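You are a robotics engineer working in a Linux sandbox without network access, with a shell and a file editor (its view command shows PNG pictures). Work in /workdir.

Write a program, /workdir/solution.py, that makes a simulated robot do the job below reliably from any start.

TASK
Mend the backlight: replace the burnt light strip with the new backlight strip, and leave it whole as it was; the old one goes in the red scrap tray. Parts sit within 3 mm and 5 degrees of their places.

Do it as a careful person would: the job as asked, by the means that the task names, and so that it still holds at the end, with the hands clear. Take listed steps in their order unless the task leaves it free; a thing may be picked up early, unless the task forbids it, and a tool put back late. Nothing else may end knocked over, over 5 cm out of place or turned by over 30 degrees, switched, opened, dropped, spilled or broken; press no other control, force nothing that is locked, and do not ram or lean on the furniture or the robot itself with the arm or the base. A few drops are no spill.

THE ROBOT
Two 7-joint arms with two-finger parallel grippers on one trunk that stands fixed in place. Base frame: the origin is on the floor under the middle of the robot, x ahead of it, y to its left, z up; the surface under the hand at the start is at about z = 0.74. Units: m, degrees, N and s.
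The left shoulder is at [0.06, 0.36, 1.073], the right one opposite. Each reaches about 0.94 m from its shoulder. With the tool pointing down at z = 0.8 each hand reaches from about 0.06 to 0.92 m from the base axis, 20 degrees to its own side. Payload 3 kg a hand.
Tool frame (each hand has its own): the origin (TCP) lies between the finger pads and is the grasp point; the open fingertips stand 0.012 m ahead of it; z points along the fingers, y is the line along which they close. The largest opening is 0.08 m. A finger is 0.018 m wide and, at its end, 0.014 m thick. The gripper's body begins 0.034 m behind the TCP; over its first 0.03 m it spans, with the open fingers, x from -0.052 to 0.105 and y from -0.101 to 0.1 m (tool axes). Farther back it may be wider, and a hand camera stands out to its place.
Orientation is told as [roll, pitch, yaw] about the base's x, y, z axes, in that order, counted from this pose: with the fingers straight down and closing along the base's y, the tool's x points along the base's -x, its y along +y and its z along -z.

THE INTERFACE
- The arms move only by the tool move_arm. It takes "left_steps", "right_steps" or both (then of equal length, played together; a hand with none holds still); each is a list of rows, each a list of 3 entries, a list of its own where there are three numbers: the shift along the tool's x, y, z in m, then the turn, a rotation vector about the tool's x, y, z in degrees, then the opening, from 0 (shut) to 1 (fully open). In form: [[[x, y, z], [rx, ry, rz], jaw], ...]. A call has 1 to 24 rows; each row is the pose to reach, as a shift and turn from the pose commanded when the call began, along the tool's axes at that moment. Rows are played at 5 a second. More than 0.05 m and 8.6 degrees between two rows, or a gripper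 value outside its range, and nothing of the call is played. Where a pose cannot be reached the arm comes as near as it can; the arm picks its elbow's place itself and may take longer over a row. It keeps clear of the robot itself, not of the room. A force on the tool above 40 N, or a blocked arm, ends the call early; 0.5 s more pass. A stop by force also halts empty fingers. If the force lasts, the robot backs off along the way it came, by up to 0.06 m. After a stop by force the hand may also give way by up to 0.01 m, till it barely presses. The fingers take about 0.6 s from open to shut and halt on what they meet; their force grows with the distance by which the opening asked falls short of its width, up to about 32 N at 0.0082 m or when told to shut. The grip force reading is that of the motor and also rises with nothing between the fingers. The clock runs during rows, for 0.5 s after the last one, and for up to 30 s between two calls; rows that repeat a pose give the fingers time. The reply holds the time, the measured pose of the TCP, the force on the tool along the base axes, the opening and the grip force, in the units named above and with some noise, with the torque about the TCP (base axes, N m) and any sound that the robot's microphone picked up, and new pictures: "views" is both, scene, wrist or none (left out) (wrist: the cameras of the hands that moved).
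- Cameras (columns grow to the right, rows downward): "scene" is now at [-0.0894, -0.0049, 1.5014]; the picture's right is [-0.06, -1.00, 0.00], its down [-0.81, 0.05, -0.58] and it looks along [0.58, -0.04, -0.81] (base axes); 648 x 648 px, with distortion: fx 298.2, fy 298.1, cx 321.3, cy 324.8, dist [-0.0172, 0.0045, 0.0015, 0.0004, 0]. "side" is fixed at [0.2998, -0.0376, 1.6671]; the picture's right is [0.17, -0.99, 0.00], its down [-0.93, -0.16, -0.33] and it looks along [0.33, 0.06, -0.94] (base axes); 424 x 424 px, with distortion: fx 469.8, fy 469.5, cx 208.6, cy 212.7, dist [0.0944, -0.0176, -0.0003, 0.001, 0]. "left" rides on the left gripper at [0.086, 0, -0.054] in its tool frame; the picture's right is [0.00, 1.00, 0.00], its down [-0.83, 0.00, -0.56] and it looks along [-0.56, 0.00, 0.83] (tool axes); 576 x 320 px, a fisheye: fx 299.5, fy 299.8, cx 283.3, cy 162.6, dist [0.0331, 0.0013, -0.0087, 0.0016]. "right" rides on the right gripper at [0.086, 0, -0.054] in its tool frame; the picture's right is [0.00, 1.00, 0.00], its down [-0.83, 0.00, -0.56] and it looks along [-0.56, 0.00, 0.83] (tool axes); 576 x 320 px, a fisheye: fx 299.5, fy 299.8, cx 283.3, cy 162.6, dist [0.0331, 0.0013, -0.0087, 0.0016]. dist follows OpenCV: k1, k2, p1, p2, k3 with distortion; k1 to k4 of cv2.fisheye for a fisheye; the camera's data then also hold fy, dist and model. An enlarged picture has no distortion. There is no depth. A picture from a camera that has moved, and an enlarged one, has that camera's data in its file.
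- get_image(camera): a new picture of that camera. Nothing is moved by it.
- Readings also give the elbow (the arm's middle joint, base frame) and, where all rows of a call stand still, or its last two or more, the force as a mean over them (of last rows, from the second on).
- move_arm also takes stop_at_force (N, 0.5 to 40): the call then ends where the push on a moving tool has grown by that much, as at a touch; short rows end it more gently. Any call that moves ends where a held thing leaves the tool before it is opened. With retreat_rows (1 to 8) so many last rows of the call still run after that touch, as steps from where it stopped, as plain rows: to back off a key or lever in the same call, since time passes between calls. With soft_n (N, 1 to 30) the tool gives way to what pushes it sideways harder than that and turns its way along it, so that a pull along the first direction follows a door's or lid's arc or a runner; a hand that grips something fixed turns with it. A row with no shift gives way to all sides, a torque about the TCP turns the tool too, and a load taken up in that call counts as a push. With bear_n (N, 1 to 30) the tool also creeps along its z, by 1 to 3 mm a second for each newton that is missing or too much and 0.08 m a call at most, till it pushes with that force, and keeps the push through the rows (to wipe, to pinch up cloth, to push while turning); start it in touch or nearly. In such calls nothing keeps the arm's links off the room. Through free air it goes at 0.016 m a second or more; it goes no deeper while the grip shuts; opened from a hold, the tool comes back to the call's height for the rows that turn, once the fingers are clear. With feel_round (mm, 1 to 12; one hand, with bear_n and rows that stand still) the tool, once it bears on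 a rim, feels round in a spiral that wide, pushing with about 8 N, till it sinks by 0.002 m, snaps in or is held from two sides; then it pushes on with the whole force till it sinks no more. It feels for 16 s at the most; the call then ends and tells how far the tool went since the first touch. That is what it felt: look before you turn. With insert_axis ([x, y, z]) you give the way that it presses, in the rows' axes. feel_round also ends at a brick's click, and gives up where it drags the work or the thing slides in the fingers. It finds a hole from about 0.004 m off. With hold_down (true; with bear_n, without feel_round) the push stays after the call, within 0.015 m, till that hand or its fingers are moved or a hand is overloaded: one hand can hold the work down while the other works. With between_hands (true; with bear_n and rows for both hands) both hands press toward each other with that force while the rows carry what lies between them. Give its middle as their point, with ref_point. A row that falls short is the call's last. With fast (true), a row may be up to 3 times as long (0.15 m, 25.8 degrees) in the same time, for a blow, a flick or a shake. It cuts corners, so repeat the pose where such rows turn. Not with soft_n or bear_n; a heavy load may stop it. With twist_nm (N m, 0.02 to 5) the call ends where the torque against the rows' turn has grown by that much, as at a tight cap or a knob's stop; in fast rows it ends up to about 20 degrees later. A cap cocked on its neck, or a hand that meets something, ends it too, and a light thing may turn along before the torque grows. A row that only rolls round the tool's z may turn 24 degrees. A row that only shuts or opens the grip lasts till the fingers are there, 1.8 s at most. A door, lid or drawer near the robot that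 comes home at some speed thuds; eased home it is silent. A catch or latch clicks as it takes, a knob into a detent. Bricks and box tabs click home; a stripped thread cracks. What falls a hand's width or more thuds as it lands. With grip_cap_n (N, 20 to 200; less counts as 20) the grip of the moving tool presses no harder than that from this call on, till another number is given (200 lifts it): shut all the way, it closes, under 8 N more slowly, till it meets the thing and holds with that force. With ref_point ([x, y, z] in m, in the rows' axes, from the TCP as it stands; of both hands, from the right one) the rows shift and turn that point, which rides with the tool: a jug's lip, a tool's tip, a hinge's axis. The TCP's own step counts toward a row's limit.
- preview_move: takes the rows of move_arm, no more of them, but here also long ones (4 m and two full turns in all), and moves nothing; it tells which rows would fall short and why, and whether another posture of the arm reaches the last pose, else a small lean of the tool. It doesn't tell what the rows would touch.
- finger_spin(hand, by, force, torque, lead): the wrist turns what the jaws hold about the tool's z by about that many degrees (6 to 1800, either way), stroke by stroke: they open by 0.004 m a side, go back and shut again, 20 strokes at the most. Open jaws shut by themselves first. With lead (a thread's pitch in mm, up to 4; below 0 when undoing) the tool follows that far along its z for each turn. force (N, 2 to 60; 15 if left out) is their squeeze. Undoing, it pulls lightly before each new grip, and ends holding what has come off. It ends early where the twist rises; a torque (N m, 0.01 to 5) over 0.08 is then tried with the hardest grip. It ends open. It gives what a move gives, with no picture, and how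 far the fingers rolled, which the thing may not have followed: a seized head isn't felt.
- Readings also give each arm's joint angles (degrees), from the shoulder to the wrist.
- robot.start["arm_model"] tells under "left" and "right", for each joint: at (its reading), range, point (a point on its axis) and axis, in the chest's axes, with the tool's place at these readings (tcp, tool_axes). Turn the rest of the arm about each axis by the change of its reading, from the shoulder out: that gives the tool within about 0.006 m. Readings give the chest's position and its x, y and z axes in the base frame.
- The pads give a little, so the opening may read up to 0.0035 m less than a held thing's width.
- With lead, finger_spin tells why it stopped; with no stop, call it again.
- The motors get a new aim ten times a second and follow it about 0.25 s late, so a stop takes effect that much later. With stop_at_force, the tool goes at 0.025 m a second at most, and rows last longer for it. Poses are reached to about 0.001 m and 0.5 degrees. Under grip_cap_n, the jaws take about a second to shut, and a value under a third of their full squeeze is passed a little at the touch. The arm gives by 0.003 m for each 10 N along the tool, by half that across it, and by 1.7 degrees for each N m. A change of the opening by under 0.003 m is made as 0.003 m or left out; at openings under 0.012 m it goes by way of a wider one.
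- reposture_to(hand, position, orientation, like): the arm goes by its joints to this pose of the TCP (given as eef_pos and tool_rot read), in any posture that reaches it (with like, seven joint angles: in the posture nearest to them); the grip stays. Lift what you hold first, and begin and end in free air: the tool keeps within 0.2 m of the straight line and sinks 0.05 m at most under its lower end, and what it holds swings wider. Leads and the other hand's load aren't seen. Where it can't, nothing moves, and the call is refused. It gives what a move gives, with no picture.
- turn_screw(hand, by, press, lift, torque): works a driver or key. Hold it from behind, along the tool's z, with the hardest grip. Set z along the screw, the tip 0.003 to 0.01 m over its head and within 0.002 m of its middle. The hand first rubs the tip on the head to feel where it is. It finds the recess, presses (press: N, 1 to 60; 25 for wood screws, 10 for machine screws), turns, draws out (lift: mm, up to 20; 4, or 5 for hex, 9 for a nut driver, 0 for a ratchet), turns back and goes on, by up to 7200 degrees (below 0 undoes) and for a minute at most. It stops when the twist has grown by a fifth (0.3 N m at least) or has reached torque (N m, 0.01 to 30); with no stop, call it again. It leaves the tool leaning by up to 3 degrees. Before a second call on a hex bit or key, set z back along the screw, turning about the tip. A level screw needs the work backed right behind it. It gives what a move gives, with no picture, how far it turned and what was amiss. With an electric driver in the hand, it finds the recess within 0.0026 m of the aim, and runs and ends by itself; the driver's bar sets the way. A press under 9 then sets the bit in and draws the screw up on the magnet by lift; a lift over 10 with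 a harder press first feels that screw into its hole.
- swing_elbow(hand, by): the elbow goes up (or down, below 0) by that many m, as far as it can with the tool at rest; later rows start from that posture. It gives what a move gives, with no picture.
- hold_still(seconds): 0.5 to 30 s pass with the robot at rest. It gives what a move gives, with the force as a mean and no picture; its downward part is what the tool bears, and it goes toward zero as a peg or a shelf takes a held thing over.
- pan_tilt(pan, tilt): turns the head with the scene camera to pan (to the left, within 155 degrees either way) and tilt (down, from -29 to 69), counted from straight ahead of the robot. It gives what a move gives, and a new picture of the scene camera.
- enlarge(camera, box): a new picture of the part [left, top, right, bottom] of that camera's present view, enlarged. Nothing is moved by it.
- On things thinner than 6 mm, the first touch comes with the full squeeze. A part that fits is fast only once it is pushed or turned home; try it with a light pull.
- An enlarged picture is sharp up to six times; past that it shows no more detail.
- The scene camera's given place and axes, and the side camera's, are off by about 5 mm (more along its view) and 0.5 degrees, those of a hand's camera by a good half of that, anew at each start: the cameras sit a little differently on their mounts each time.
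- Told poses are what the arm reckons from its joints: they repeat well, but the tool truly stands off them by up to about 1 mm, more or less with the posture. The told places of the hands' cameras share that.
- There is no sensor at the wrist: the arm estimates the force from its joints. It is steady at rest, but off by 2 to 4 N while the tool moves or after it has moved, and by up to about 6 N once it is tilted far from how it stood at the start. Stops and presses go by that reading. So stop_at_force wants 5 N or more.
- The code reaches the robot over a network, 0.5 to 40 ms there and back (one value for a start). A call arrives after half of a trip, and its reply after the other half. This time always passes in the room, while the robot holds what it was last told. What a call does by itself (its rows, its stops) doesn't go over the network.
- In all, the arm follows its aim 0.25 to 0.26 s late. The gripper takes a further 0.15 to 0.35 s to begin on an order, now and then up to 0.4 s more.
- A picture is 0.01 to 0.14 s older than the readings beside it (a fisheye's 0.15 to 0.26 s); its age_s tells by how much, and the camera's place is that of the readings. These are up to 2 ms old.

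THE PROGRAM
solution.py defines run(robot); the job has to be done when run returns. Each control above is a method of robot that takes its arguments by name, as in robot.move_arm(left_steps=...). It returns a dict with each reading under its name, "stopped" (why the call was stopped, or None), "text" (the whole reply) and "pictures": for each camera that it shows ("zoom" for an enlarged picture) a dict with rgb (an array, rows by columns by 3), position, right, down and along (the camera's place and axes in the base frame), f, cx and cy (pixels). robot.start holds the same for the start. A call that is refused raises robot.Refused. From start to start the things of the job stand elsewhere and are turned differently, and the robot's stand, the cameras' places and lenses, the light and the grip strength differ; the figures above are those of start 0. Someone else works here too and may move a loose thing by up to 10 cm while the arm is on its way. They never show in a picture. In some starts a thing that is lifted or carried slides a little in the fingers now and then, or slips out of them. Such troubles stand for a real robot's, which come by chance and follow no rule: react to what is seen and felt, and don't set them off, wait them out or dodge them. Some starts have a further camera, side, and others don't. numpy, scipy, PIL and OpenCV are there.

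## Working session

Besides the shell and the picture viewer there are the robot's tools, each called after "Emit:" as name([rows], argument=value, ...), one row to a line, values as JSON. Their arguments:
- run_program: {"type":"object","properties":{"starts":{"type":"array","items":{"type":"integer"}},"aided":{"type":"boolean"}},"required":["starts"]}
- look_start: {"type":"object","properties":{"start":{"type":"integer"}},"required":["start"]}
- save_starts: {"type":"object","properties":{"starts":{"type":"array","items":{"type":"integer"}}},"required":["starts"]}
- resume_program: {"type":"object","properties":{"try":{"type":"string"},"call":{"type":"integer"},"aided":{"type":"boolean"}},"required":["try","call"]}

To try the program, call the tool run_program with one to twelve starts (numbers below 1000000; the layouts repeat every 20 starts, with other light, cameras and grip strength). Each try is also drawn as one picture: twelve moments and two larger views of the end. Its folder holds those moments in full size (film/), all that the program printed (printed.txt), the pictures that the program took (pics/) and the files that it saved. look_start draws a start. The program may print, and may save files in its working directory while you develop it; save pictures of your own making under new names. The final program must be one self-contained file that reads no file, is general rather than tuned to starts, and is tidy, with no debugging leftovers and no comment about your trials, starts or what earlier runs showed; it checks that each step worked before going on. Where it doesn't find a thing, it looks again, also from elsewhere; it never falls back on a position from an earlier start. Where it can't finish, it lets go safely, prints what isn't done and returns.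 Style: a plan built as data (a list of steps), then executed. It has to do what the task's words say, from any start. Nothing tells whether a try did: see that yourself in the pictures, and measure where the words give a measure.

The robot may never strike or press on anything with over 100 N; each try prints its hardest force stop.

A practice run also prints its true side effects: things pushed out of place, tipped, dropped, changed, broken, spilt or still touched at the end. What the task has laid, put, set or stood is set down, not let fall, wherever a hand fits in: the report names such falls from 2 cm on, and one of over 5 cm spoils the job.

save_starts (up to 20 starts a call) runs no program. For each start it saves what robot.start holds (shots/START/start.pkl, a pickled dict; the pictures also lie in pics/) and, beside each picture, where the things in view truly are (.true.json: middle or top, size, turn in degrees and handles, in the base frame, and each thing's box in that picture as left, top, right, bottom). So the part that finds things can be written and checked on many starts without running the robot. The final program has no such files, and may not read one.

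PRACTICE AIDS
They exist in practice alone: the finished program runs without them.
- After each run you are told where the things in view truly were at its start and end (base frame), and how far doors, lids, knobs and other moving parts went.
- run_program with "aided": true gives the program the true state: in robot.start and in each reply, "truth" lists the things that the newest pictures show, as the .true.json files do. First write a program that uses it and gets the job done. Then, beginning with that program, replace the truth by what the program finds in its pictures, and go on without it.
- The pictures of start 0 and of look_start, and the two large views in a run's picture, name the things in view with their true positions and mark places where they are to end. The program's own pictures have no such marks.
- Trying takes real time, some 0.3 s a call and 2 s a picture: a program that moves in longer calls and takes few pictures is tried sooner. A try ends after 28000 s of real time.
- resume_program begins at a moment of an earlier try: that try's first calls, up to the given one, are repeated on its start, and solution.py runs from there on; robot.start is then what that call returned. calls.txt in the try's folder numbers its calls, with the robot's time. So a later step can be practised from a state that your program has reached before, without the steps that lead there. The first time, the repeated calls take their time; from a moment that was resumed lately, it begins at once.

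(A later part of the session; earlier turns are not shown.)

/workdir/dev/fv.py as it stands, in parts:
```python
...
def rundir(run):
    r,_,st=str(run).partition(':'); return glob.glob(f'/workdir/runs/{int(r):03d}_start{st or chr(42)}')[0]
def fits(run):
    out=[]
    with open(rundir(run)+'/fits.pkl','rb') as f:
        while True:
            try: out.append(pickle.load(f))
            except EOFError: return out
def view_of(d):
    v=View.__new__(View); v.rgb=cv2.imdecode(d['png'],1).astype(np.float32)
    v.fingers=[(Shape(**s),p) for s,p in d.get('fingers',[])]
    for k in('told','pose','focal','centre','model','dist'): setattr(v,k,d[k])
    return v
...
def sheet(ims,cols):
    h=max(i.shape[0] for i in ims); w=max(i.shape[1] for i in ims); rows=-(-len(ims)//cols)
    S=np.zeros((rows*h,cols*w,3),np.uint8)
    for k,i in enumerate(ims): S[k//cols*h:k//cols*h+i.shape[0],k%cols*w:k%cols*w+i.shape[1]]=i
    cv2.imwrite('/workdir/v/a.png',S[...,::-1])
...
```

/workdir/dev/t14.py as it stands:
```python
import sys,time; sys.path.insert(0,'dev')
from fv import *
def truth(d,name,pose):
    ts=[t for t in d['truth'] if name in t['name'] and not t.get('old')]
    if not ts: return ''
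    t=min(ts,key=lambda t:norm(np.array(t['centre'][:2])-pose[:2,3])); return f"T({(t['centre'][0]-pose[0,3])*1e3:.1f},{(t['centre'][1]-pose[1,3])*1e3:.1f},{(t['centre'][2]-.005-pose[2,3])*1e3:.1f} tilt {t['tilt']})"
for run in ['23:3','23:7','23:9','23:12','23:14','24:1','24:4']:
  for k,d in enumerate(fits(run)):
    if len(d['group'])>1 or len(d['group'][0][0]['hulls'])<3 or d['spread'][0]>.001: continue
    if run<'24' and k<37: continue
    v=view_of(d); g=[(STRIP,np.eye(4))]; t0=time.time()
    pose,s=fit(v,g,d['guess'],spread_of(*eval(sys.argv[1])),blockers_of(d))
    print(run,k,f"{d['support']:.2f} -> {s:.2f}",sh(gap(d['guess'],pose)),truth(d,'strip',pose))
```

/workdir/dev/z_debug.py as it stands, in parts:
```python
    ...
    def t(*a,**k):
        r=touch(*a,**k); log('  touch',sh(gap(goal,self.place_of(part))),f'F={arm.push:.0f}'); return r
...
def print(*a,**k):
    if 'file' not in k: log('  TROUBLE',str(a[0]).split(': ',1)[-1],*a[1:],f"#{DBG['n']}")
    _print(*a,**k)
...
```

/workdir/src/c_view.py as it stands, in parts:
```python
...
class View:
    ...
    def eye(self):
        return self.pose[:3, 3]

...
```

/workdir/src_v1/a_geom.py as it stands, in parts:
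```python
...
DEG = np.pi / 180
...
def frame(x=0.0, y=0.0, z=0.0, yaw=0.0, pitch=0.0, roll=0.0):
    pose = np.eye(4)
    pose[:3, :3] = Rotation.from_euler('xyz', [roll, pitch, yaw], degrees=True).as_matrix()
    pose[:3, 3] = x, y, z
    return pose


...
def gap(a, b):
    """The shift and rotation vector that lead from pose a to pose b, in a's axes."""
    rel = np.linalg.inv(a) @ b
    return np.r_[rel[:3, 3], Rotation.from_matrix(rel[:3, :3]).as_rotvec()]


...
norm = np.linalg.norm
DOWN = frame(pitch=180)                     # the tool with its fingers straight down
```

```bash
cd /workdir && python dev/t14.py "1,1.5,1.5,1.5,0.5,0.5" | grep "24:4"; python - <<'E'
import sys; sys.path.insert(0,'dev')
from fv import *
F=fits('24:4'); ims=[]
for k in (37,38,40,26,27,32):
    d=F[k]; v=view_of(d); im=v.rgb.astype(np.uint8)[:,213:353].copy(); im=cv2.resize(im,None,fx=2,fy=2,interpolation=cv2.INTER_CUBIC); im[::4,141]=(255,0,0); ims.append(im)
    print(k,np.round(gap(d['fingers'][0][1],d['told'])[:3]*1e3,2))
sheet(ims,6)
E
```

```text
24:4 26 0.85 -> 0.84 [-0.7 -0.5 -0.0 | -0.14 0.24 0.01] T(0.2,-0.8,-1.1 tilt 0)
24:4 27 0.47 -> 0.91 [1.7 0.3 -0.6 | 0.32 0.11 0.08] T(0.2,-1.6,0.4 tilt 0)
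24:4 32 0.92 -> 0.92 [0.8 -0.4 -0.4 | -0.11 0.06 0.18] T(0.4,-0.8,0.1 tilt 0)
24:4 33 0.92 -> 0.92 [0.3 -0.1 -0.4 | -0.04 0.00 0.01] T(0.6,-1.3,-0.2 tilt 0)
24:4 37 0.95 -> 0.96 [1.1 -0.3 -0.2 | 0.19 0.03 -0.16] T(0.4,-0.9,-0.7 tilt 0)
24:4 38 0.47 -> 0.85 [-1.5 -0.4 0.1 | -0.42 0.07 0.15] T(0.1,-0.5,-0.4 tilt 0)
24:4 40 0.31 -> 0.81 [-1.4 -0.4 -0.3 | 1.37 -0.06 0.40] T(0.2,-1.0,-0.3 tilt 2)
24:4 41 0.31 -> 0.85 [-1.3 -0.4 -0.6 | 1.56 0.00 0.42] T(0.2,-1.1,-0.1 tilt 2)
24:4 43 0.31 -> 0.85 [-1.8 -0.6 0.4 | 0.90 -0.08 0.39] T(0.0,-0.7,-1.6 tilt 2)
24:4 44 0.34 -> 0.89 [-1.6 -0.2 0.1 | 1.35 0.03 0.43] T(-0.1,-0.9,-1.0 tilt 2)
24:4 46 0.43 -> 0.65 [-1.5 -0.2 -0.3 | 0.88 -0.01 0.36] T(0.5,-1.1,0.3 tilt 1)
24:4 47 0.45 -> 0.74 [-1.5 -0.4 0.3 | 0.39 -0.06 0.34] T(-0.2,-0.4,-0.1 tilt 1)
37 [ 86.99   1.01 -55.05]
38 [ 86.83  -0.69 -54.9 ]
40 [ 86.83  -0.59 -55.  ]
26 [ 87.    -0.84 -55.25]
27 [ 87.11   0.74 -54.9 ]
32 [ 86.99   0.45 -54.99]
```

View /workdir/v/a.png

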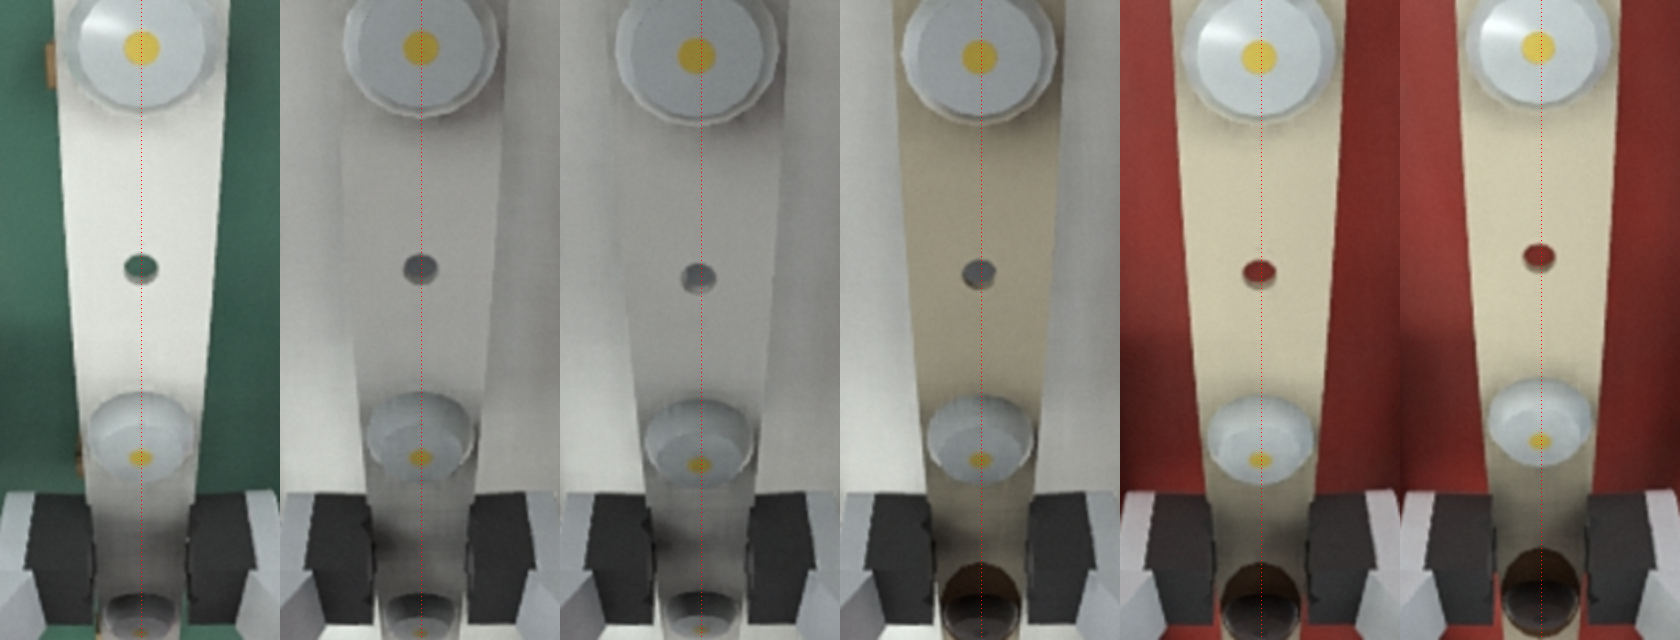

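```bash
cd /workdir && cat > dev/t15.py <<'E'
import sys,glob,json,re; sys.path.insert(0,'dev')
from fv import *
np.set_printoptions(precision=2,suppress=True,linewidth=150)
for run in sys.argv[1:]:
  R={}
  for l in open(rundir(run)+'/trace.txt'):
    if 'get_image' not in l: continue
    n=int(l.split()[0]); t=[eval(x) for x in re.findall(r"\('[lr]', .*?\)",l)[:2]]; R[n]=t
  seen=set(); rows={0:[],1:[]}
  for d in fits(run):
    if d['n'] in seen or d['n'] not in R: continue
    seen.add(d['n']); tools=[frame(*t[1],*t[2][::-1])@DOWN for t in R[d['n']]]
    k=int(np.argmin([norm(T[:3,3]-d['told'][:3,3]) for T in tools])); T=tools[k]; rows[k].append((T,d['told']))
  for k in rows:
    A=np.vstack([np.hstack([T[:3,:3],np.eye(3)])[:2][:,[0,1,3,4]] for T,C in rows[k]]); b=np.concatenate([(C[:3,3]-T[:3,3])[:2] for T,C in rows[k]])
    x=np.linalg.lstsq(A,b,rcond=None)[0]; rel=np.array([gap(T,C) for T,C in rows[k]])
    print(run,'lr'[k],len(rows[k]),'mount',x[:2]*1e3,'base',x[2:]*1e3,'res',np.std(A@x-b)*1e3,'z',rel[:,2].mean()*1e3,rel[:,2].std()*1e3,'rot sd',rel[:,3:].std(0)/DEG)
E
python dev/t15.py 24:1 24:4 23:3 23:7 23:9 23:12 23:14
```

```text
24:1 l 23 mount [67.39 -9.42] base [-7.33 20.48] res 21.426840439172267 z -54.90996062048498 0.1475654342692075 rot sd [ 1.55  5.19 16.8 ]
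24:1 r 98 mount [82.68  1.63] base [-2.83 -4.09] res 11.640922104541842 z -54.12853686070814 0.16073646724169657 rot sd [2.43 2.5  8.07]
24:4 l 29 mount [69.72 -6.62] base [-5.65 17.86] res 19.56057997495501 z -55.10103174743372 0.2070131728922038 rot sd [ 1.41  4.67 15.  ]
24:4 r 39 mount [66.32  5.39] base [ -3.56 -20.  ] res 16.789154947698044 z -54.09027042768212 0.22570888878525855 rot sd [ 3.85  3.99 12.67]
23:3 l 78 mount [81.52 -2.97] base [-4.3   4.92] res 12.88681322354433 z -55.002131182245876 0.18578713892941004 rot sd [0.84 2.86 9.27]
23:3 r 42 mount [54.    5.41] base [ -2.14 -32.71] res 15.145133932163267 z -54.12171769807882 0.14577734502839315 rot sd [ 3.71  3.84 12.2 ]
23:7 l 38 mount [67.01 -4.5 ] base [-3.19 20.01] res 17.118268125565326 z -55.01350488380804 0.1673237029778421 rot sd [ 1.13  4.02 13.14]
23:7 r 45 mount [61.39  5.03] base [ -2.71 -25.06] res 15.315356857475813 z -54.13456726368727 0.20207955585840898 rot sd [ 3.62  3.65 11.88]
23:9 l 40 mount [75.95 -5.5 ] base [-4.63 11.22] res 17.347574758998835 z -54.970423324958425 0.21956821870344906 rot sd [ 1.1   3.98 12.84]
23:9 r 42 mount [61.31  5.25] base [ -2.3  -25.53] res 15.74354955730381 z -54.1420809193364 0.13683128567630368 rot sd [ 3.75  3.75 12.23]
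23:12 l 26 mount [62.38 -7.44] base [-5.72 24.15] res 19.903498807020412 z -55.131823967537656 0.2460113589423525 rot sd [ 1.47  4.91 15.8 ]
23:12 r 37 mount [55.45  6.18] base [ -3.8  -31.15] res 16.230327810382963 z -54.11292609625238 0.15715457853005085 rot sd [ 4.02  4.02 13.02]
23:14 l 30 mount [65.75 -5.8 ] base [-2.83 21.54] res 18.874156565520327 z -54.729694454220486 0.18827455030582452 rot sd [ 1.31  4.55 14.71]
23:14 r 42 mount [61.23  5.3 ] base [ -2.07 -25.48] res 15.745923469448107 z -54.142828775719295 0.14766310437853644 rot sd [ 3.75  3.75 12.23]
```

```bash
cd /workdir && ls && ls src dev runs | head -120 && wc -l src/*.py && cat mkd.sh
```

```text
dev
e1.py
e10.py
e11.py
e12.py
e13.py
e14.py
e2.py
e20.py
e3.py
e4.py
e5.py
e6.py
e7.py
e8.py
e9.py
lg.py
lg.sh
lib.py
lst.py
mk.sh
mkd.sh
pics
runs
sheet.py
shots
solution.py
src
src_v1
start0
tr.py
v
dev:
fv.py
geo1.py
mkx.py
t1.py
t10.py
t11.py
t12.py
t13.py
t14.py
t15.py
t2.py
t3.py
t4.py
t5.py
t6.py
t7.py
t8.py
t9.py
t9b.py
x_flat.py
z_debug.py

runs:
002_start6
003_start6
004_start6
005_start6
006_start6
007_start6
008_start6
009_start6
010_start6
011_start6
012_start6
013_start6
014_start6
015_start14
015_start2
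016_start14
016_start2
017_start6
018_start6
019_start6
020_start6
021_start6
022_start1
022_start14
022_start3
022_start7
023_start1
023_start12
023_start14
023_start3
023_start7
023_start9
024_start1
024_start4

src:
a_geom.py
b_shapes.py
c_view.py
d_fit.py
e_spot.py
f_arm.py
g_job.py
   57 src/a_geom.py
  103 src/b_shapes.py
   53 src/c_view.py
  116 src/d_fit.py
   54 src/e_spot.py
  156 src/f_arm.py
  515 src/g_job.py
 1054 total
#!/bin/bash
cat /workdir/src/*.py /workdir/dev/z_debug.py "$@" > /workdir/solution.py; python -m pyflakes /workdir/solution.py 2>/dev/null; python -c "import sys; sys.path.insert(0,'/workdir'); import solution"
```

```bash
cd /workdir && cat src/a_geom.py src/b_shapes.py src/c_view.py
```

```text
"""Mend the backlight: open it, swap the burnt light strip for the new one, close it again."""
import itertools
from dataclasses import dataclass, field

import cv2
import numpy as np
from scipy.optimize import least_squares
from scipy.spatial import ConvexHull
from scipy.spatial.transform import Rotation

MM = 0.001
DEG = np.pi / 180


# ---------------------------------------------------------------- poses (4 x 4 matrices)

def frame(x=0.0, y=0.0, z=0.0, yaw=0.0, pitch=0.0, roll=0.0):
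    pose = np.eye(4)
    pose[:3, :3] = Rotation.from_euler('xyz', [roll, pitch, yaw], degrees=True).as_matrix()
    pose[:3, 3] = x, y, z
    return pose


def nudge(step):
    """The pose of a shift (m) and a rotation vector (rad), six numbers in all."""
    pose = np.eye(4)
    pose[:3, :3] = Rotation.from_rotvec(step[3:]).as_matrix()
    pose[:3, 3] = step[:3]
    return pose


def gap(a, b):
    """The shift and rotation vector that lead from pose a to pose b, in a's axes."""
    rel = np.linalg.inv(a) @ b
    return np.r_[rel[:3, 3], Rotation.from_matrix(rel[:3, :3]).as_rotvec()]


def apply(pose, points):
    return np.asarray(points) @ pose[:3, :3].T + pose[:3, 3]


def raised(pose, height):
    return frame(z=height) @ pose


def yaw_of(pose):
    return np.degrees(np.arctan2(pose[1, 0], pose[0, 0]))


def level(pose, z=None):
    """The pose without its tilt, and at another height if one is given."""
    return frame(pose[0, 3], pose[1, 3], pose[2, 3] if z is None else z, yaw_of(pose))


inv = np.linalg.inv
norm = np.linalg.norm
DOWN = frame(pitch=180)                     # the tool with its fingers straight down


# ---------------------------------------------------------------- shapes
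# Each shape has its origin under its middle and its length along y. Sizes are given in mm.

def box(half_x, y0, y1, z0, z1, x=0):
    """The low and the high corner of a box."""
    return np.array([(x - half_x, y0, z0), (x + half_x, y1, z1)]) * MM


def corners(block):
    return np.array(list(itertools.product(*block.T)))


def circle(radius, z, y=0, count=16):
    angles = np.linspace(0, 2 * np.pi, count, endpoint=False)
    return np.c_[radius * np.cos(angles), y + radius * np.sin(angles), np.full(count, z)] * MM


def walls(half_x, half_y, thick, top):
    return ([box(thick / 2, -half_y, half_y, 0, top, side * (half_x - thick / 2)) for side in (-1, 1)]
            + [box(half_x, y, y + thick, 0, top) for y in (-half_y, half_y - thick)])


def ring(half_x, half_y, z, notch=0):
    """The sides of a rectangle, anticlockwise, less a notch to either side of each one's middle."""
    sides = []
    for quarter, (across, along) in enumerate([(half_x, half_y), (half_y, half_x)] * 2):
        for a, b in ((-along, -notch), (notch, along)):
            sides.append(apply(frame(yaw=90 * quarter), np.array([(across, a, z), (across, b, z)]) * MM))
    return sides


@dataclass
class Shape:
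    """boxes hide what is behind them. patch tells how the shape shows from afar: its colours, and the half width,
    half length and height of a rectangle that has them. hulls are convex pieces that show by their outline;
    rims are edges that are brighter on their left than on their right; voids are lines with no such edge.
    A side seen at a slope under gloss mirrors what is round it, and so counts as background."""
    boxes: list
    patch: tuple = None
    hulls: list = field(default_factory=list)
    rims: list = field(default_factory=list)
    voids: list = field(default_factory=list)
    gloss: float = 0.0

    def outline(self, eye):
        segments = []
        for hull in map(ConvexHull, self.hulls):
            facing = hull.equations @ [*eye, 1] > self.gloss * eye[2]
            for face, corner in np.argwhere(facing[:, None] & ~facing[hull.neighbors]):
                segments.append(hull.points[np.delete(hull.simplices[face], corner)])
        return segments

    def hides(self, eye, points):
        """Which of the points the shape hides from the eye; all in the shape's own axes."""
        rays = np.where(np.abs(points - eye) < 1e-9, 1e-9, points - eye)
        inner = np.array(self.boxes) + np.array([[0.05 * MM], [-0.05 * MM]])
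        cuts = (inner[None] - eye) / rays[:, None, None]
        enter, leave = cuts.min(2).max(2), cuts.max(2).min(2)
        return ((enter < leave) & (enter < 1) & (leave > 0)).any(1)


def settle(shape, pose, things, floor):
    """The pose in which a shape comes to rest on things or on the floor; it may slope along its length."""
    _, half_x, half_y, _ = shape.patch
    along = np.arange(-half_y, half_y + 1, 2) * MM
    feet = apply(level(pose), [(x * MM, y, 0) for y in along for x in np.linspace(-half_x, half_x, 7)])
    ground = np.full(len(feet), floor)
    for other, place in things:
        local, boxes = apply(inv(place), feet)[:, None, :2], np.array(other.boxes)
        over = ((local >= boxes[:, 0, :2]) & (local <= boxes[:, 1, :2])).all(2)
        ground = np.maximum(ground, np.max(over * (boxes[:, 1, 2] + place[2, 3]), 1))
    slopes = np.arange(-20, 20.1, 0.5)
    heights = np.max(ground - np.outer(np.tan(slopes * DEG), np.repeat(along, 7)), 1)
    best = np.argmin(heights + 0.1 * MM * np.abs(slopes))
    return level(pose, heights[best]) @ frame(roll=slopes[best])


def bar_shape(length):
    block = box(5.9, -length / 2, length / 2, 0, 11.9)
    return Shape([block], (['black'], 6, length / 2, 9), [corners(block)], gloss=0.3)


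def disc(radius, z, y):
    return np.vstack([circle(radius * 1.04, z, y, 8), [(0, y * MM, (z + 0.01) * MM)]])


LENSES = (-104, -52, 0, 52, 104)
PINS = (78, -26)
ROWS = (-55, 0, 55)

PAN = Shape([box(95, -155, 155, 0, 4)] + walls(95, 155, 3, 41) + [box(7, -132, 132, 0, 9, x) for x in ROWS],
            (['white'], 84, 144, 33), rims=ring(95, 155, 41, 26), voids=ring(98.7, 158.7, 41, 26))
DIFFUSER = Shape([box(91.5, -151.5, 151.5, 0, 2)] + walls(91.5, 151.5, 4, 14), (['white', 'grey'], 92, 152, 8),
                 rims=ring(91.5, 151.5, 14))
TRAY = Shape([box(42.5, -152.5, 152.5, 0, 4)] + walls(42.5, 152.5, 2, 22), (['red'], 43, 153, 13),
             [corners(box(42, -152, 152, 4, 22))])
LONG_BAR, SHORT_BAR = bar_shape(280), bar_shape(160)
CAP = Shape([box(4, -4, 4, 0, 10)], (['blue'], 5.5, 5.5, 8), [np.vstack([circle(6.4, 0), circle(6.4, 10), circle(0.9, 15.6)])])
STRIP = Shape([box(8.5, -132, 132, 0, 2), box(7, 118, 130, 0, 10)] + [box(6, y - 6, y + 6, 0, 6.5) for y in LENSES],
              (['white', 'tan'], 8.5, 132, 3),
              [corners(box(8.5, -132, 132, 0, 2))] + [disc(1.6, 6.9, y) for y in LENSES] + [disc(2.1, 2.05, y) for y in PINS])


# ---------------------------------------------------------------- pictures

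class View:
    """A picture and its camera. fix is the camera's true pose in the axes of its told one;
    fingers is what of the robot shows in the picture, as a list of (shape, pose)."""

    def __init__(self, picture, fix=np.eye(4), fingers=()):
        self.rgb, self.fingers = picture['rgb'].astype(np.float32), list(fingers)
        self.told = np.eye(4)
        axes = np.array([picture['right'], picture['down'], picture['along']]).T
        self.told[:3, :3] = Rotation.from_matrix(axes).as_matrix()
        self.told[:3, 3] = picture['position']
        self.pose = self.told @ fix
        self.focal = np.array([picture['f'], picture.get('fy', picture['f'])])
        self.centre = np.array([picture['cx'], picture['cy']])
        self.model, self.dist = picture.get('model'), picture.get('dist')

    @property
    def eye(self):
        return self.pose[:3, 3]

    def project(self, points):
        """Pixels of points in the base frame; far outside the picture for what is behind the lens."""
        local = apply(inv(self.pose), points)
        flat = local[..., :2] / np.maximum(local[..., 2:], 1e-4)
        radius = np.maximum(norm(flat, axis=-1, keepdims=True), 1e-9)
        if self.model == 'fisheye':
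            angle = np.arctan(radius)
            flat = flat * angle * np.polyval([*self.dist[::-1], 1], angle ** 2) / radius
        elif self.model:
            k1, k2, p1, p2, k3 = self.dist
            x, y, r2 = flat[..., :1], flat[..., 1:], np.minimum(radius ** 2, 4)
            flat = flat * np.polyval([k3, k2, k1, 1], r2) + np.concatenate(
                [2 * p1 * x * y + p2 * (r2 + 2 * x * x), p1 * (r2 + 2 * y * y) + 2 * p2 * x * y], -1)
        return np.where(local[..., 2:] > 0.005, flat * self.focal + self.centre, -1e4)

    def shows(self, pixels, margin=0):
        limit = np.array(self.rgb.shape[1::-1]) - 1 - margin
        return ((pixels >= margin) & (pixels <= limit)).all(-1)

    def sees(self, points, things):
        """Which of the points are in the picture and not hidden by things, a list of (shape, pose)."""
        seen = self.shows(self.project(points), 3)
        for shape, pose in self.fingers + things:
            seen[seen] = ~shape.hides(apply(inv(pose), self.eye), apply(inv(pose), points[seen]))
        return seen


def sample(image, pixels):
    """The image's values at an array of rows by columns of pixel places."""
    return cv2.remap(image, pixels.astype(np.float32), None, cv2.INTER_CUBIC, borderMode=cv2.BORDER_REPLICATE)
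```

```bash
cd /workdir && cat src/d_fit.py src/e_spot.py src/f_arm.py
```

```text
# ---------------------------------------------------------------- fitting shapes to pictures

class Edges:
    """The edges of a group of shapes that a view shows, as points in the group's own axes.

    group and blockers are lists of (shape, pose): in the group's axes, and in the base frame."""

    def __init__(self, view, group, pose, blockers, voids=False):
        self.view = view
        rows = []
        for shape, place in group:
            eye = apply(inv(pose @ place), view.eye)
            for segments, signed in ((shape.outline(eye), 0), (shape.rims, 1), (shape.voids * voids, -1)):
                for start, end in (apply(place, segment) for segment in segments):
                    count = int(np.ceil(norm(end - start) / (6 * MM)))
                    step = (end - start) / count
                    rows += [[*(start + (k + 0.5) * step), *step, signed] for k in range(count)]
        rows = np.array(rows)
        seen = view.sees(apply(pose, rows[:, :3]), blockers + [(shape, pose @ place) for shape, place in group])
        self.points, steps, self.signed, self.void = rows[seen, :3], rows[seen, 3:6], rows[seen, 6:] != 0, rows[seen, 6:] < 0
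        spread = np.linspace(-0.45, 0.45, 9)[:, None]
        self.runs = view.project(apply(pose, self.points[:, None] + steps[:, None] * spread))
        along = self.runs[:, -1] - self.runs[:, 0]
        self.normals = along[:, ::-1] * [1, -1] / (norm(along, axis=1, keepdims=True) + 1e-9)
        self.places = np.sum(self.runs[:, 4] * self.normals, 1)
        self.weights = np.zeros(len(self.points))

    def contrast(self, reach):
        """The picture's contrast across each edge point, from -reach to reach in half pixels."""
        offsets = np.arange(-reach - 0.5, reach + 0.6, 0.5)
        if not len(self.points):
            return np.zeros((0, len(offsets) - 2))
        pixels = self.runs[:, :, None] + offsets[:, None] * self.normals[:, None, None]
        colours = sample(self.view.rgb, pixels.reshape(-1, len(offsets), 2)).reshape(*pixels.shape[:3], 3).mean(1)
        change = colours[:, 2:] - colours[:, :-2]
        wrong_way = self.signed & (change[..., 0] < 0)
        gain = np.maximum(1, 120 / (35 + colours[:, 1:-1].mean(2)))
        return norm(change, axis=2) * gain * ~wrong_way * self.view.shows(pixels[:, 4, 1:-1], 1)

    def match(self, reach):
        """Tie each point to the clearest edge of the picture near it, and weigh it by that edge's contrast."""
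        contrast = self.contrast(reach + 0.5)
        left, mid, right = contrast[:, :-2], contrast[:, 1:-1], contrast[:, 2:]
        offsets = np.arange(-reach, reach + 0.1, 0.5)
        merit = np.where((mid > left) & (mid >= right), mid, 0) * np.exp(-(offsets / reach) ** 2)
        best = np.arange(len(mid)), merit.argmax(1)
        bend = np.minimum(left[best] - 2 * mid[best] + right[best], -1e-6)
        found = merit[best] > 0
        self.places = self.places + found * (offsets[best[1]] + 0.25 * (left[best] - right[best]) / bend)
        self.weights = found * np.clip((mid[best] - 5) / 30, 0, 1) ** 0.5
        return self

    def misses(self, pose):
        """By how many pixels the points miss their places if the group has this pose."""
        return np.sum(self.view.project(apply(pose, self.points)) * self.normals, 1) - self.places

    def rates(self, pose):
        """How the misses change as the pose shifts and turns, one row for each of the six ways."""
        return np.array([self.misses(pose @ nudge(step)) - self.misses(pose) for step in np.eye(6) * 1e-5]) / 1e-5

    def support(self, pose):
        """The share of the points that lie on a clear edge."""
        return np.sum((self.weights > 0.4) & (np.abs(self.misses(pose)) < 1)) / max(len(self.points), 6)

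    def best_near(self, pose, spread):
        """The pose within twice the spread that lays most points on contrast."""
        reach = 30
        contrast = self.contrast(reach)
        merit = np.pad(np.where(self.void, -0.7, 1) * contrast / (contrast + 60), ((0, 0), (1, 1)))
        middle = frame(*self.points.mean(0)) if len(merit) else np.eye(4)
        moved = lambda step: pose @ middle @ nudge(step) @ inv(middle)
        rates = np.array([self.misses(moved(step)) / 1e-4 for step in np.eye(6) * 1e-4])
        grain = spread_of(0.4, 0.4, 1, 0.7, 0.3)
        counts = np.minimum(2 * spread / grain, 16).astype(int)
        steps = np.stack(np.meshgrid(*[np.linspace(-2 * s, 2 * s, 2 * n + 1) if n else [0] for s, n in zip(spread, counts)]),
                         -1).reshape(-1, 6)
        rows = np.arange(len(merit))
        scores = [merit[rows, np.clip(np.rint(2 * (part @ rates + reach) + 1), 0, 4 * reach + 2).astype(int)].sum(1)
                  for part in np.array_split(steps, 1 + len(steps) // 3000)]
        return moved(steps[np.argmax(np.concatenate(scores) - 0.1 * np.sum((steps / spread) ** 2, 1))])


def spread_of(x, y, z, tilt, turn, roll=None):
    """How far a pose may be off, from mm and degrees."""
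    return np.array([x * MM, y * MM, z * MM, tilt * DEG, (tilt if roll is None else roll) * DEG, turn * DEG])


def fit(view, group, guess, spread, blockers):
    """The pose near the guess at which the group's edges lie on the picture's, and the share that do."""
    pose = Edges(view, group, guess, blockers, voids=True).best_near(guess, spread)
    for reach in (3, 2, 1.5):
        edges = Edges(view, group, pose, blockers).match(reach)
        rates = edges.rates(pose)
        for _ in range(6):
            misses = edges.misses(pose)
            weighted = rates * edges.weights ** 2 / (0.6 ** 2 + misses ** 2)
            pose = pose @ nudge(np.linalg.solve(weighted @ rates.T + np.diag(spread ** -2.0),
                                                gap(pose, guess) / spread ** 2 - weighted @ misses))
    return pose, edges.support(pose)


def calibrate(views, group, guess):
    """The true pose of a hand's camera in the axes of its told one, and the group's pose, from several views."""
    spread = np.r_[spread_of(3, 3, 3, 0.3, 0.3), spread_of(20, 20, 0.1, 0.05, 5)]
    poses = [fit(view, group, guess, spread_of(5, 5, 4, 0.3, 1), [])[0] for view in views]
    edges = [Edges(view, group, pose, []).match(2) for view, pose in zip(views, poses)]

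    def costs(x):
        fix, pose = nudge(x[:6] * spread[:6]), guess @ nudge(x[6:] * spread[6:])
        seen_as = [view.pose @ inv(view.told @ fix) @ pose for view in views]
        return np.concatenate([0.3 * e.weights * (e.misses(a) - e.misses(b)) for e, a, b in zip(edges, seen_as, poses)] + [x])

    x = least_squares(costs, np.zeros(12)).x * spread
    return nudge(x[:6]), guess @ nudge(x[6:])


# ---------------------------------------------------------------- spotting shapes by their colour
# Colours are logarithms of red over green, of blue over green and of brightness, less those of the green board.

COLOURS = dict(board=(0, 0, 0), shade=(0, 0, -0.5), table=(0.15, 0.29, 0.2), grey=(0.32, 0.13, 0.1), white=(0.33, 0.11, 0.78),
               black=(0.35, 0.13, -0.5), tan=(0.4, -0.14, 0.63), red=(1.18, 0, -0.2), blue=(0.03, 0.29, 0.42))
CELL = 2 * MM


def likeness(view, names):
    """For each pixel, how surely it has one of the named colours."""
    red, green, blue = cv2.split(np.log(cv2.GaussianBlur(view.rgb, (0, 0), 0.7) + 8))
    tones = np.dstack([red - green, blue - green, (red + green + blue) / 3])
    board = (red < green - 0.15) & (blue < green) & (red + blue < 2 * green - 0.35)
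    tones -= np.median(tones[board], 0) if board.mean() > 0.005 else (-0.33, -0.13, 4.6)
    distances = np.sum(((tones[:, :, None] - list(COLOURS.values())) / (0.1, 0.1, 0.3)) ** 2, 3)
    odds = np.exp(distances.min(2, keepdims=True) - distances)
    return (odds @ np.isin(list(COLOURS), names) / odds.sum(2)).astype(np.float32)


def spot(view, shape, near, blockers, reach=0.4):
    """The level pose at the height of near where the shape shows best, and how well, from 0 to 1.

    Of the two ways round, it gives the one that is nearer to that pose's."""
    names, half_x, half_y, height = shape.patch
    steps = np.arange(-reach, reach, CELL)
    places = near[:3, 3] + np.stack(np.meshgrid(steps, steps, height * MM, indexing='ij'), -1)[:, :, 0]
    seen = cv2.erode(view.sees(places, blockers).astype(np.uint8), np.ones((5, 5)))
    signal = (sample(likeness(view, names), view.project(places)) - 0.5) * seen
    count = int((np.hypot(half_x, half_y) + 12) * MM / CELL)
    cells = np.moveaxis(np.mgrid[-count:count + 1, -count:count + 1], 0, -1) * CELL / MM
    farness = 0.4 * np.hypot(steps[:, None], steps)
    found = []
    for yaw in yaw_of(near) + (np.arange(-90, 90, 1.5) if half_y > half_x else np.zeros(1)):
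        outside = np.max(np.abs(cells @ frame(yaw=yaw)[:2, :2]) - (half_x, half_y), -1)
        core = np.clip(0.5 - outside / 2, 0, 1)
        border = np.clip(4.5 - outside / 2, 0, 1) - core
        scores = cv2.filter2D(signal, -1, core / core.sum() - border / border.sum(), borderType=cv2.BORDER_CONSTANT)
        best = np.unravel_index(np.argmax(scores - farness), scores.shape)
        found.append((scores[best] - farness[best], frame(*places[best][:2], near[2, 3], yaw), scores[best]))
    return max(found, key=lambda entry: entry[0])[1:]


def yellowness(view, pose, points):
    """How yellow the view is at most of these points, given in mm in the axes of a pose."""
    colours = sample(view.rgb, view.project(apply(pose, np.array([points]) * MM)))[0] + 8
    return np.median(np.log(colours[:, 0] / colours[:, 2]))


def plug_ahead(view, pose):
    """The pose of a strip, turned if need be so that the end with the tan plug lies at its +y."""
    plug = [(x, y, 10) for x in (-3, 0, 3) for y in (121, 124, 127)]
    return max((pose, pose @ frame(yaw=180)), key=lambda way: yellowness(view, way, plug))


# ---------------------------------------------------------------- the arms

class Trouble(Exception):
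    """A step did not go as it should."""


class Link:
    """The robot, with its latest readings."""

    def __init__(self, robot):
        self.robot, self.readings, self.sounds = robot, robot.start, ''
        self.arms = Arm(self, 'left'), Arm(self, 'right')

    def call(self, control, **arguments):
        reply = getattr(self.robot, control)(**arguments)
        self.readings = {**self.readings, **reply}
        self.sounds += ''.join(line for line in reply['text'].splitlines() if line.startswith('heard'))
        return reply

    def lose_aims(self):
        """After a stop, the poses commanded are the measured ones."""
        for arm in self.arms:
            arm.aim, arm.samples = arm.pose, 1


class Arm:
    """One arm. aim is the pose last commanded, round which the tool sticks and slips a little."""

    def __init__(self, link, side):
        self.link, self.side = link, side
        self.out = 1 if side == 'left' else -1
        self.model = link.robot.start['arm_model'][side]
        self.shoulder = np.add(self.model['point'][0], link.readings['chest position'])
        self.aim, self.samples = self.pose, 1
        self.opening = min(self.width, 0.08)
        self.fix, self.board = np.eye(4), None

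    def reading(self, name):
        return self.link.readings[f'{self.side}_{name}']

    @property
    def pose(self):
        return frame(*self.reading('eef_pos'), *self.reading('tool_rot')[::-1]) @ DOWN

    @property
    def width(self):
        return self.reading('gripper_width')

    @property
    def push(self):
        """The upward force on the tool."""
        return self.reading('wrist_force')[2]

    def move(self, goal, speed=0.2, rest=0, bump=False, **options):
        """Go straight to a pose. Gives the reply; its 'stopped' is set only by a touch that was asked for."""
        while True:
            way = gap(self.aim, goal)
            count = int(np.ceil(max(norm(way[:3]) * 5 / speed, norm(way[3:]) / (8 * DEG), 0.5)))
            played = min(count, 24 - rest)
            shares = [k / count for k in range(1, played + 1)] + [1] * (rest if played == count else 0)
            rows = [[(way[:3] * share).tolist(), (way[3:] * share / DEG).tolist(), self.opening / 0.08] for share in shares]
            reply = self.link.call('move_arm', **{f'{self.side}_steps': rows}, **options)
            stopped = reply['stopped']
            if stopped and 'stop_at_force' in options and 'the force on the tool' in stopped:
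                share = gap(self.aim, self.pose)[:3] @ way[:3] / (way[:3] @ way[:3])
                self.aim, self.samples = self.aim @ nudge(way * share), min(self.samples, 3)
                return reply
            if stopped or 'out of reach' in reply['text']:
                self.link.lose_aims()
                if bump and 'passed its limit' in str(stopped):
                    return reply
                raise Trouble(stopped or f'the {self.side} arm cannot reach')
            self.aim = self.aim @ nudge(way * played / count)
            if played == count:
                return reply

    def glide(self, goal, speed=0.2, rest=0):
        """Move through free air, where the tool's reading also tells where the aim truly lies."""
        self.move(goal, speed, rest)
        self.samples = min(self.samples + 1, 10)
        self.aim = self.aim @ nudge(gap(self.aim, self.pose) / self.samples)

    def rise_to(self, height, speed=0.2):
        if self.aim[2, 3] < height:
            self.glide(raised(self.aim, height - self.aim[2, 3]), speed)

    def travel(self, goal, height):
        """Go to a pose with the empty hand, crossing at this height or over it."""
        self.rise_to(height)
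        if goal[2, 3] < height:
            self.glide(raised(goal, height - goal[2, 3]))
        self.glide(goal)

    def touch(self, goal, force=5, speed=0.008):
        """Feel the way to a pose; tells whether something was met."""
        return bool(self.move(goal, speed, stop_at_force=force)['stopped'])

    def set_jaws(self, opening):
        self.opening = opening
        for _ in range(3):
            if not self.move(self.aim, rest=1, bump=True)['stopped']:
                break

    def look(self):
        """A picture from the hand's camera, once the hand is at rest."""
        self.link.call('hold_still', seconds=0.6)
        return View(self.link.call('get_image', camera=self.side)['pictures'][self.side], self.fix, [self.fingers()])

    def fingers(self):
        """The fingers, as something that hides what is behind them."""
        half = self.width / MM / 2
        boxes = [box(10, *sorted((side * (half - 1), side * (half + 17))), -12, 13) for side in (-1, 1)]
        boxes += [box(12, *sorted((side * (half + 3), side * (half + 45))), -50, -8) for side in (-1, 1)]
        return Shape(boxes), self.pose

    def links(self, angles):
        """The tool's pose and the places of the joints at these joint angles."""
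        pose, joints = frame(*self.link.readings['chest position']), []
        for axis, point, turn in zip(self.model['axis'], self.model['point'], np.subtract(angles, self.model['at'])):
            joints.append(apply(pose, point))
            pose = pose @ frame(*point) @ nudge(np.r_[0, 0, 0, np.multiply(axis, turn * DEG)]) @ inv(frame(*point))
        tool = frame(*self.model['tcp'])
        tool[:3, :3] = np.transpose(self.model['tool_axes'])
        return pose @ tool, joints

    def elbow_out_angles(self, goal):
        """Joint angles that reach a pose with the elbow swung 40 degrees away from the other arm."""
        def misses(angles):
            tool, joints = self.links(angles)
            reach, elbow = joints[5] - joints[1], joints[3] - joints[1]
            left = np.cross([0, 0, 1], reach)
            swing = np.arctan2(self.out * elbow @ left, elbow @ np.cross(reach / norm(reach), left))
            return np.r_[gap(tool, goal) * [1000, 1000, 1000, 300, 300, 300], 0.2 * (swing / DEG - 40)]

        low, high = np.transpose(self.model['range'])
        low[1] = 0
        start = [-10, 35, 40, 120, -35, 45, 20 + 0.9 * self.out * yaw_of(goal @ DOWN)]
        return least_squares(misses, start, bounds=(low + 4, high - 4)).x

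    def swing(self, goal):
        """Go to a pose well above the work with the elbow out, which leaves room for the other arm."""
        orientation = Rotation.from_matrix((goal @ DOWN)[:3, :3]).as_euler('xyz', degrees=True)
        for _ in range(2):
            try:
                reply = self.link.call('reposture_to', hand=self.side, position=goal[:3, 3].tolist(),
                                       orientation=orientation.tolist(), like=self.elbow_out_angles(goal).tolist())
            except self.link.robot.Refused:
                self.glide(goal)
                continue
            if reply['stopped']:
                self.link.lose_aims()
                raise Trouble(reply['stopped'])
            self.aim, self.samples = goal, 10
            return
```

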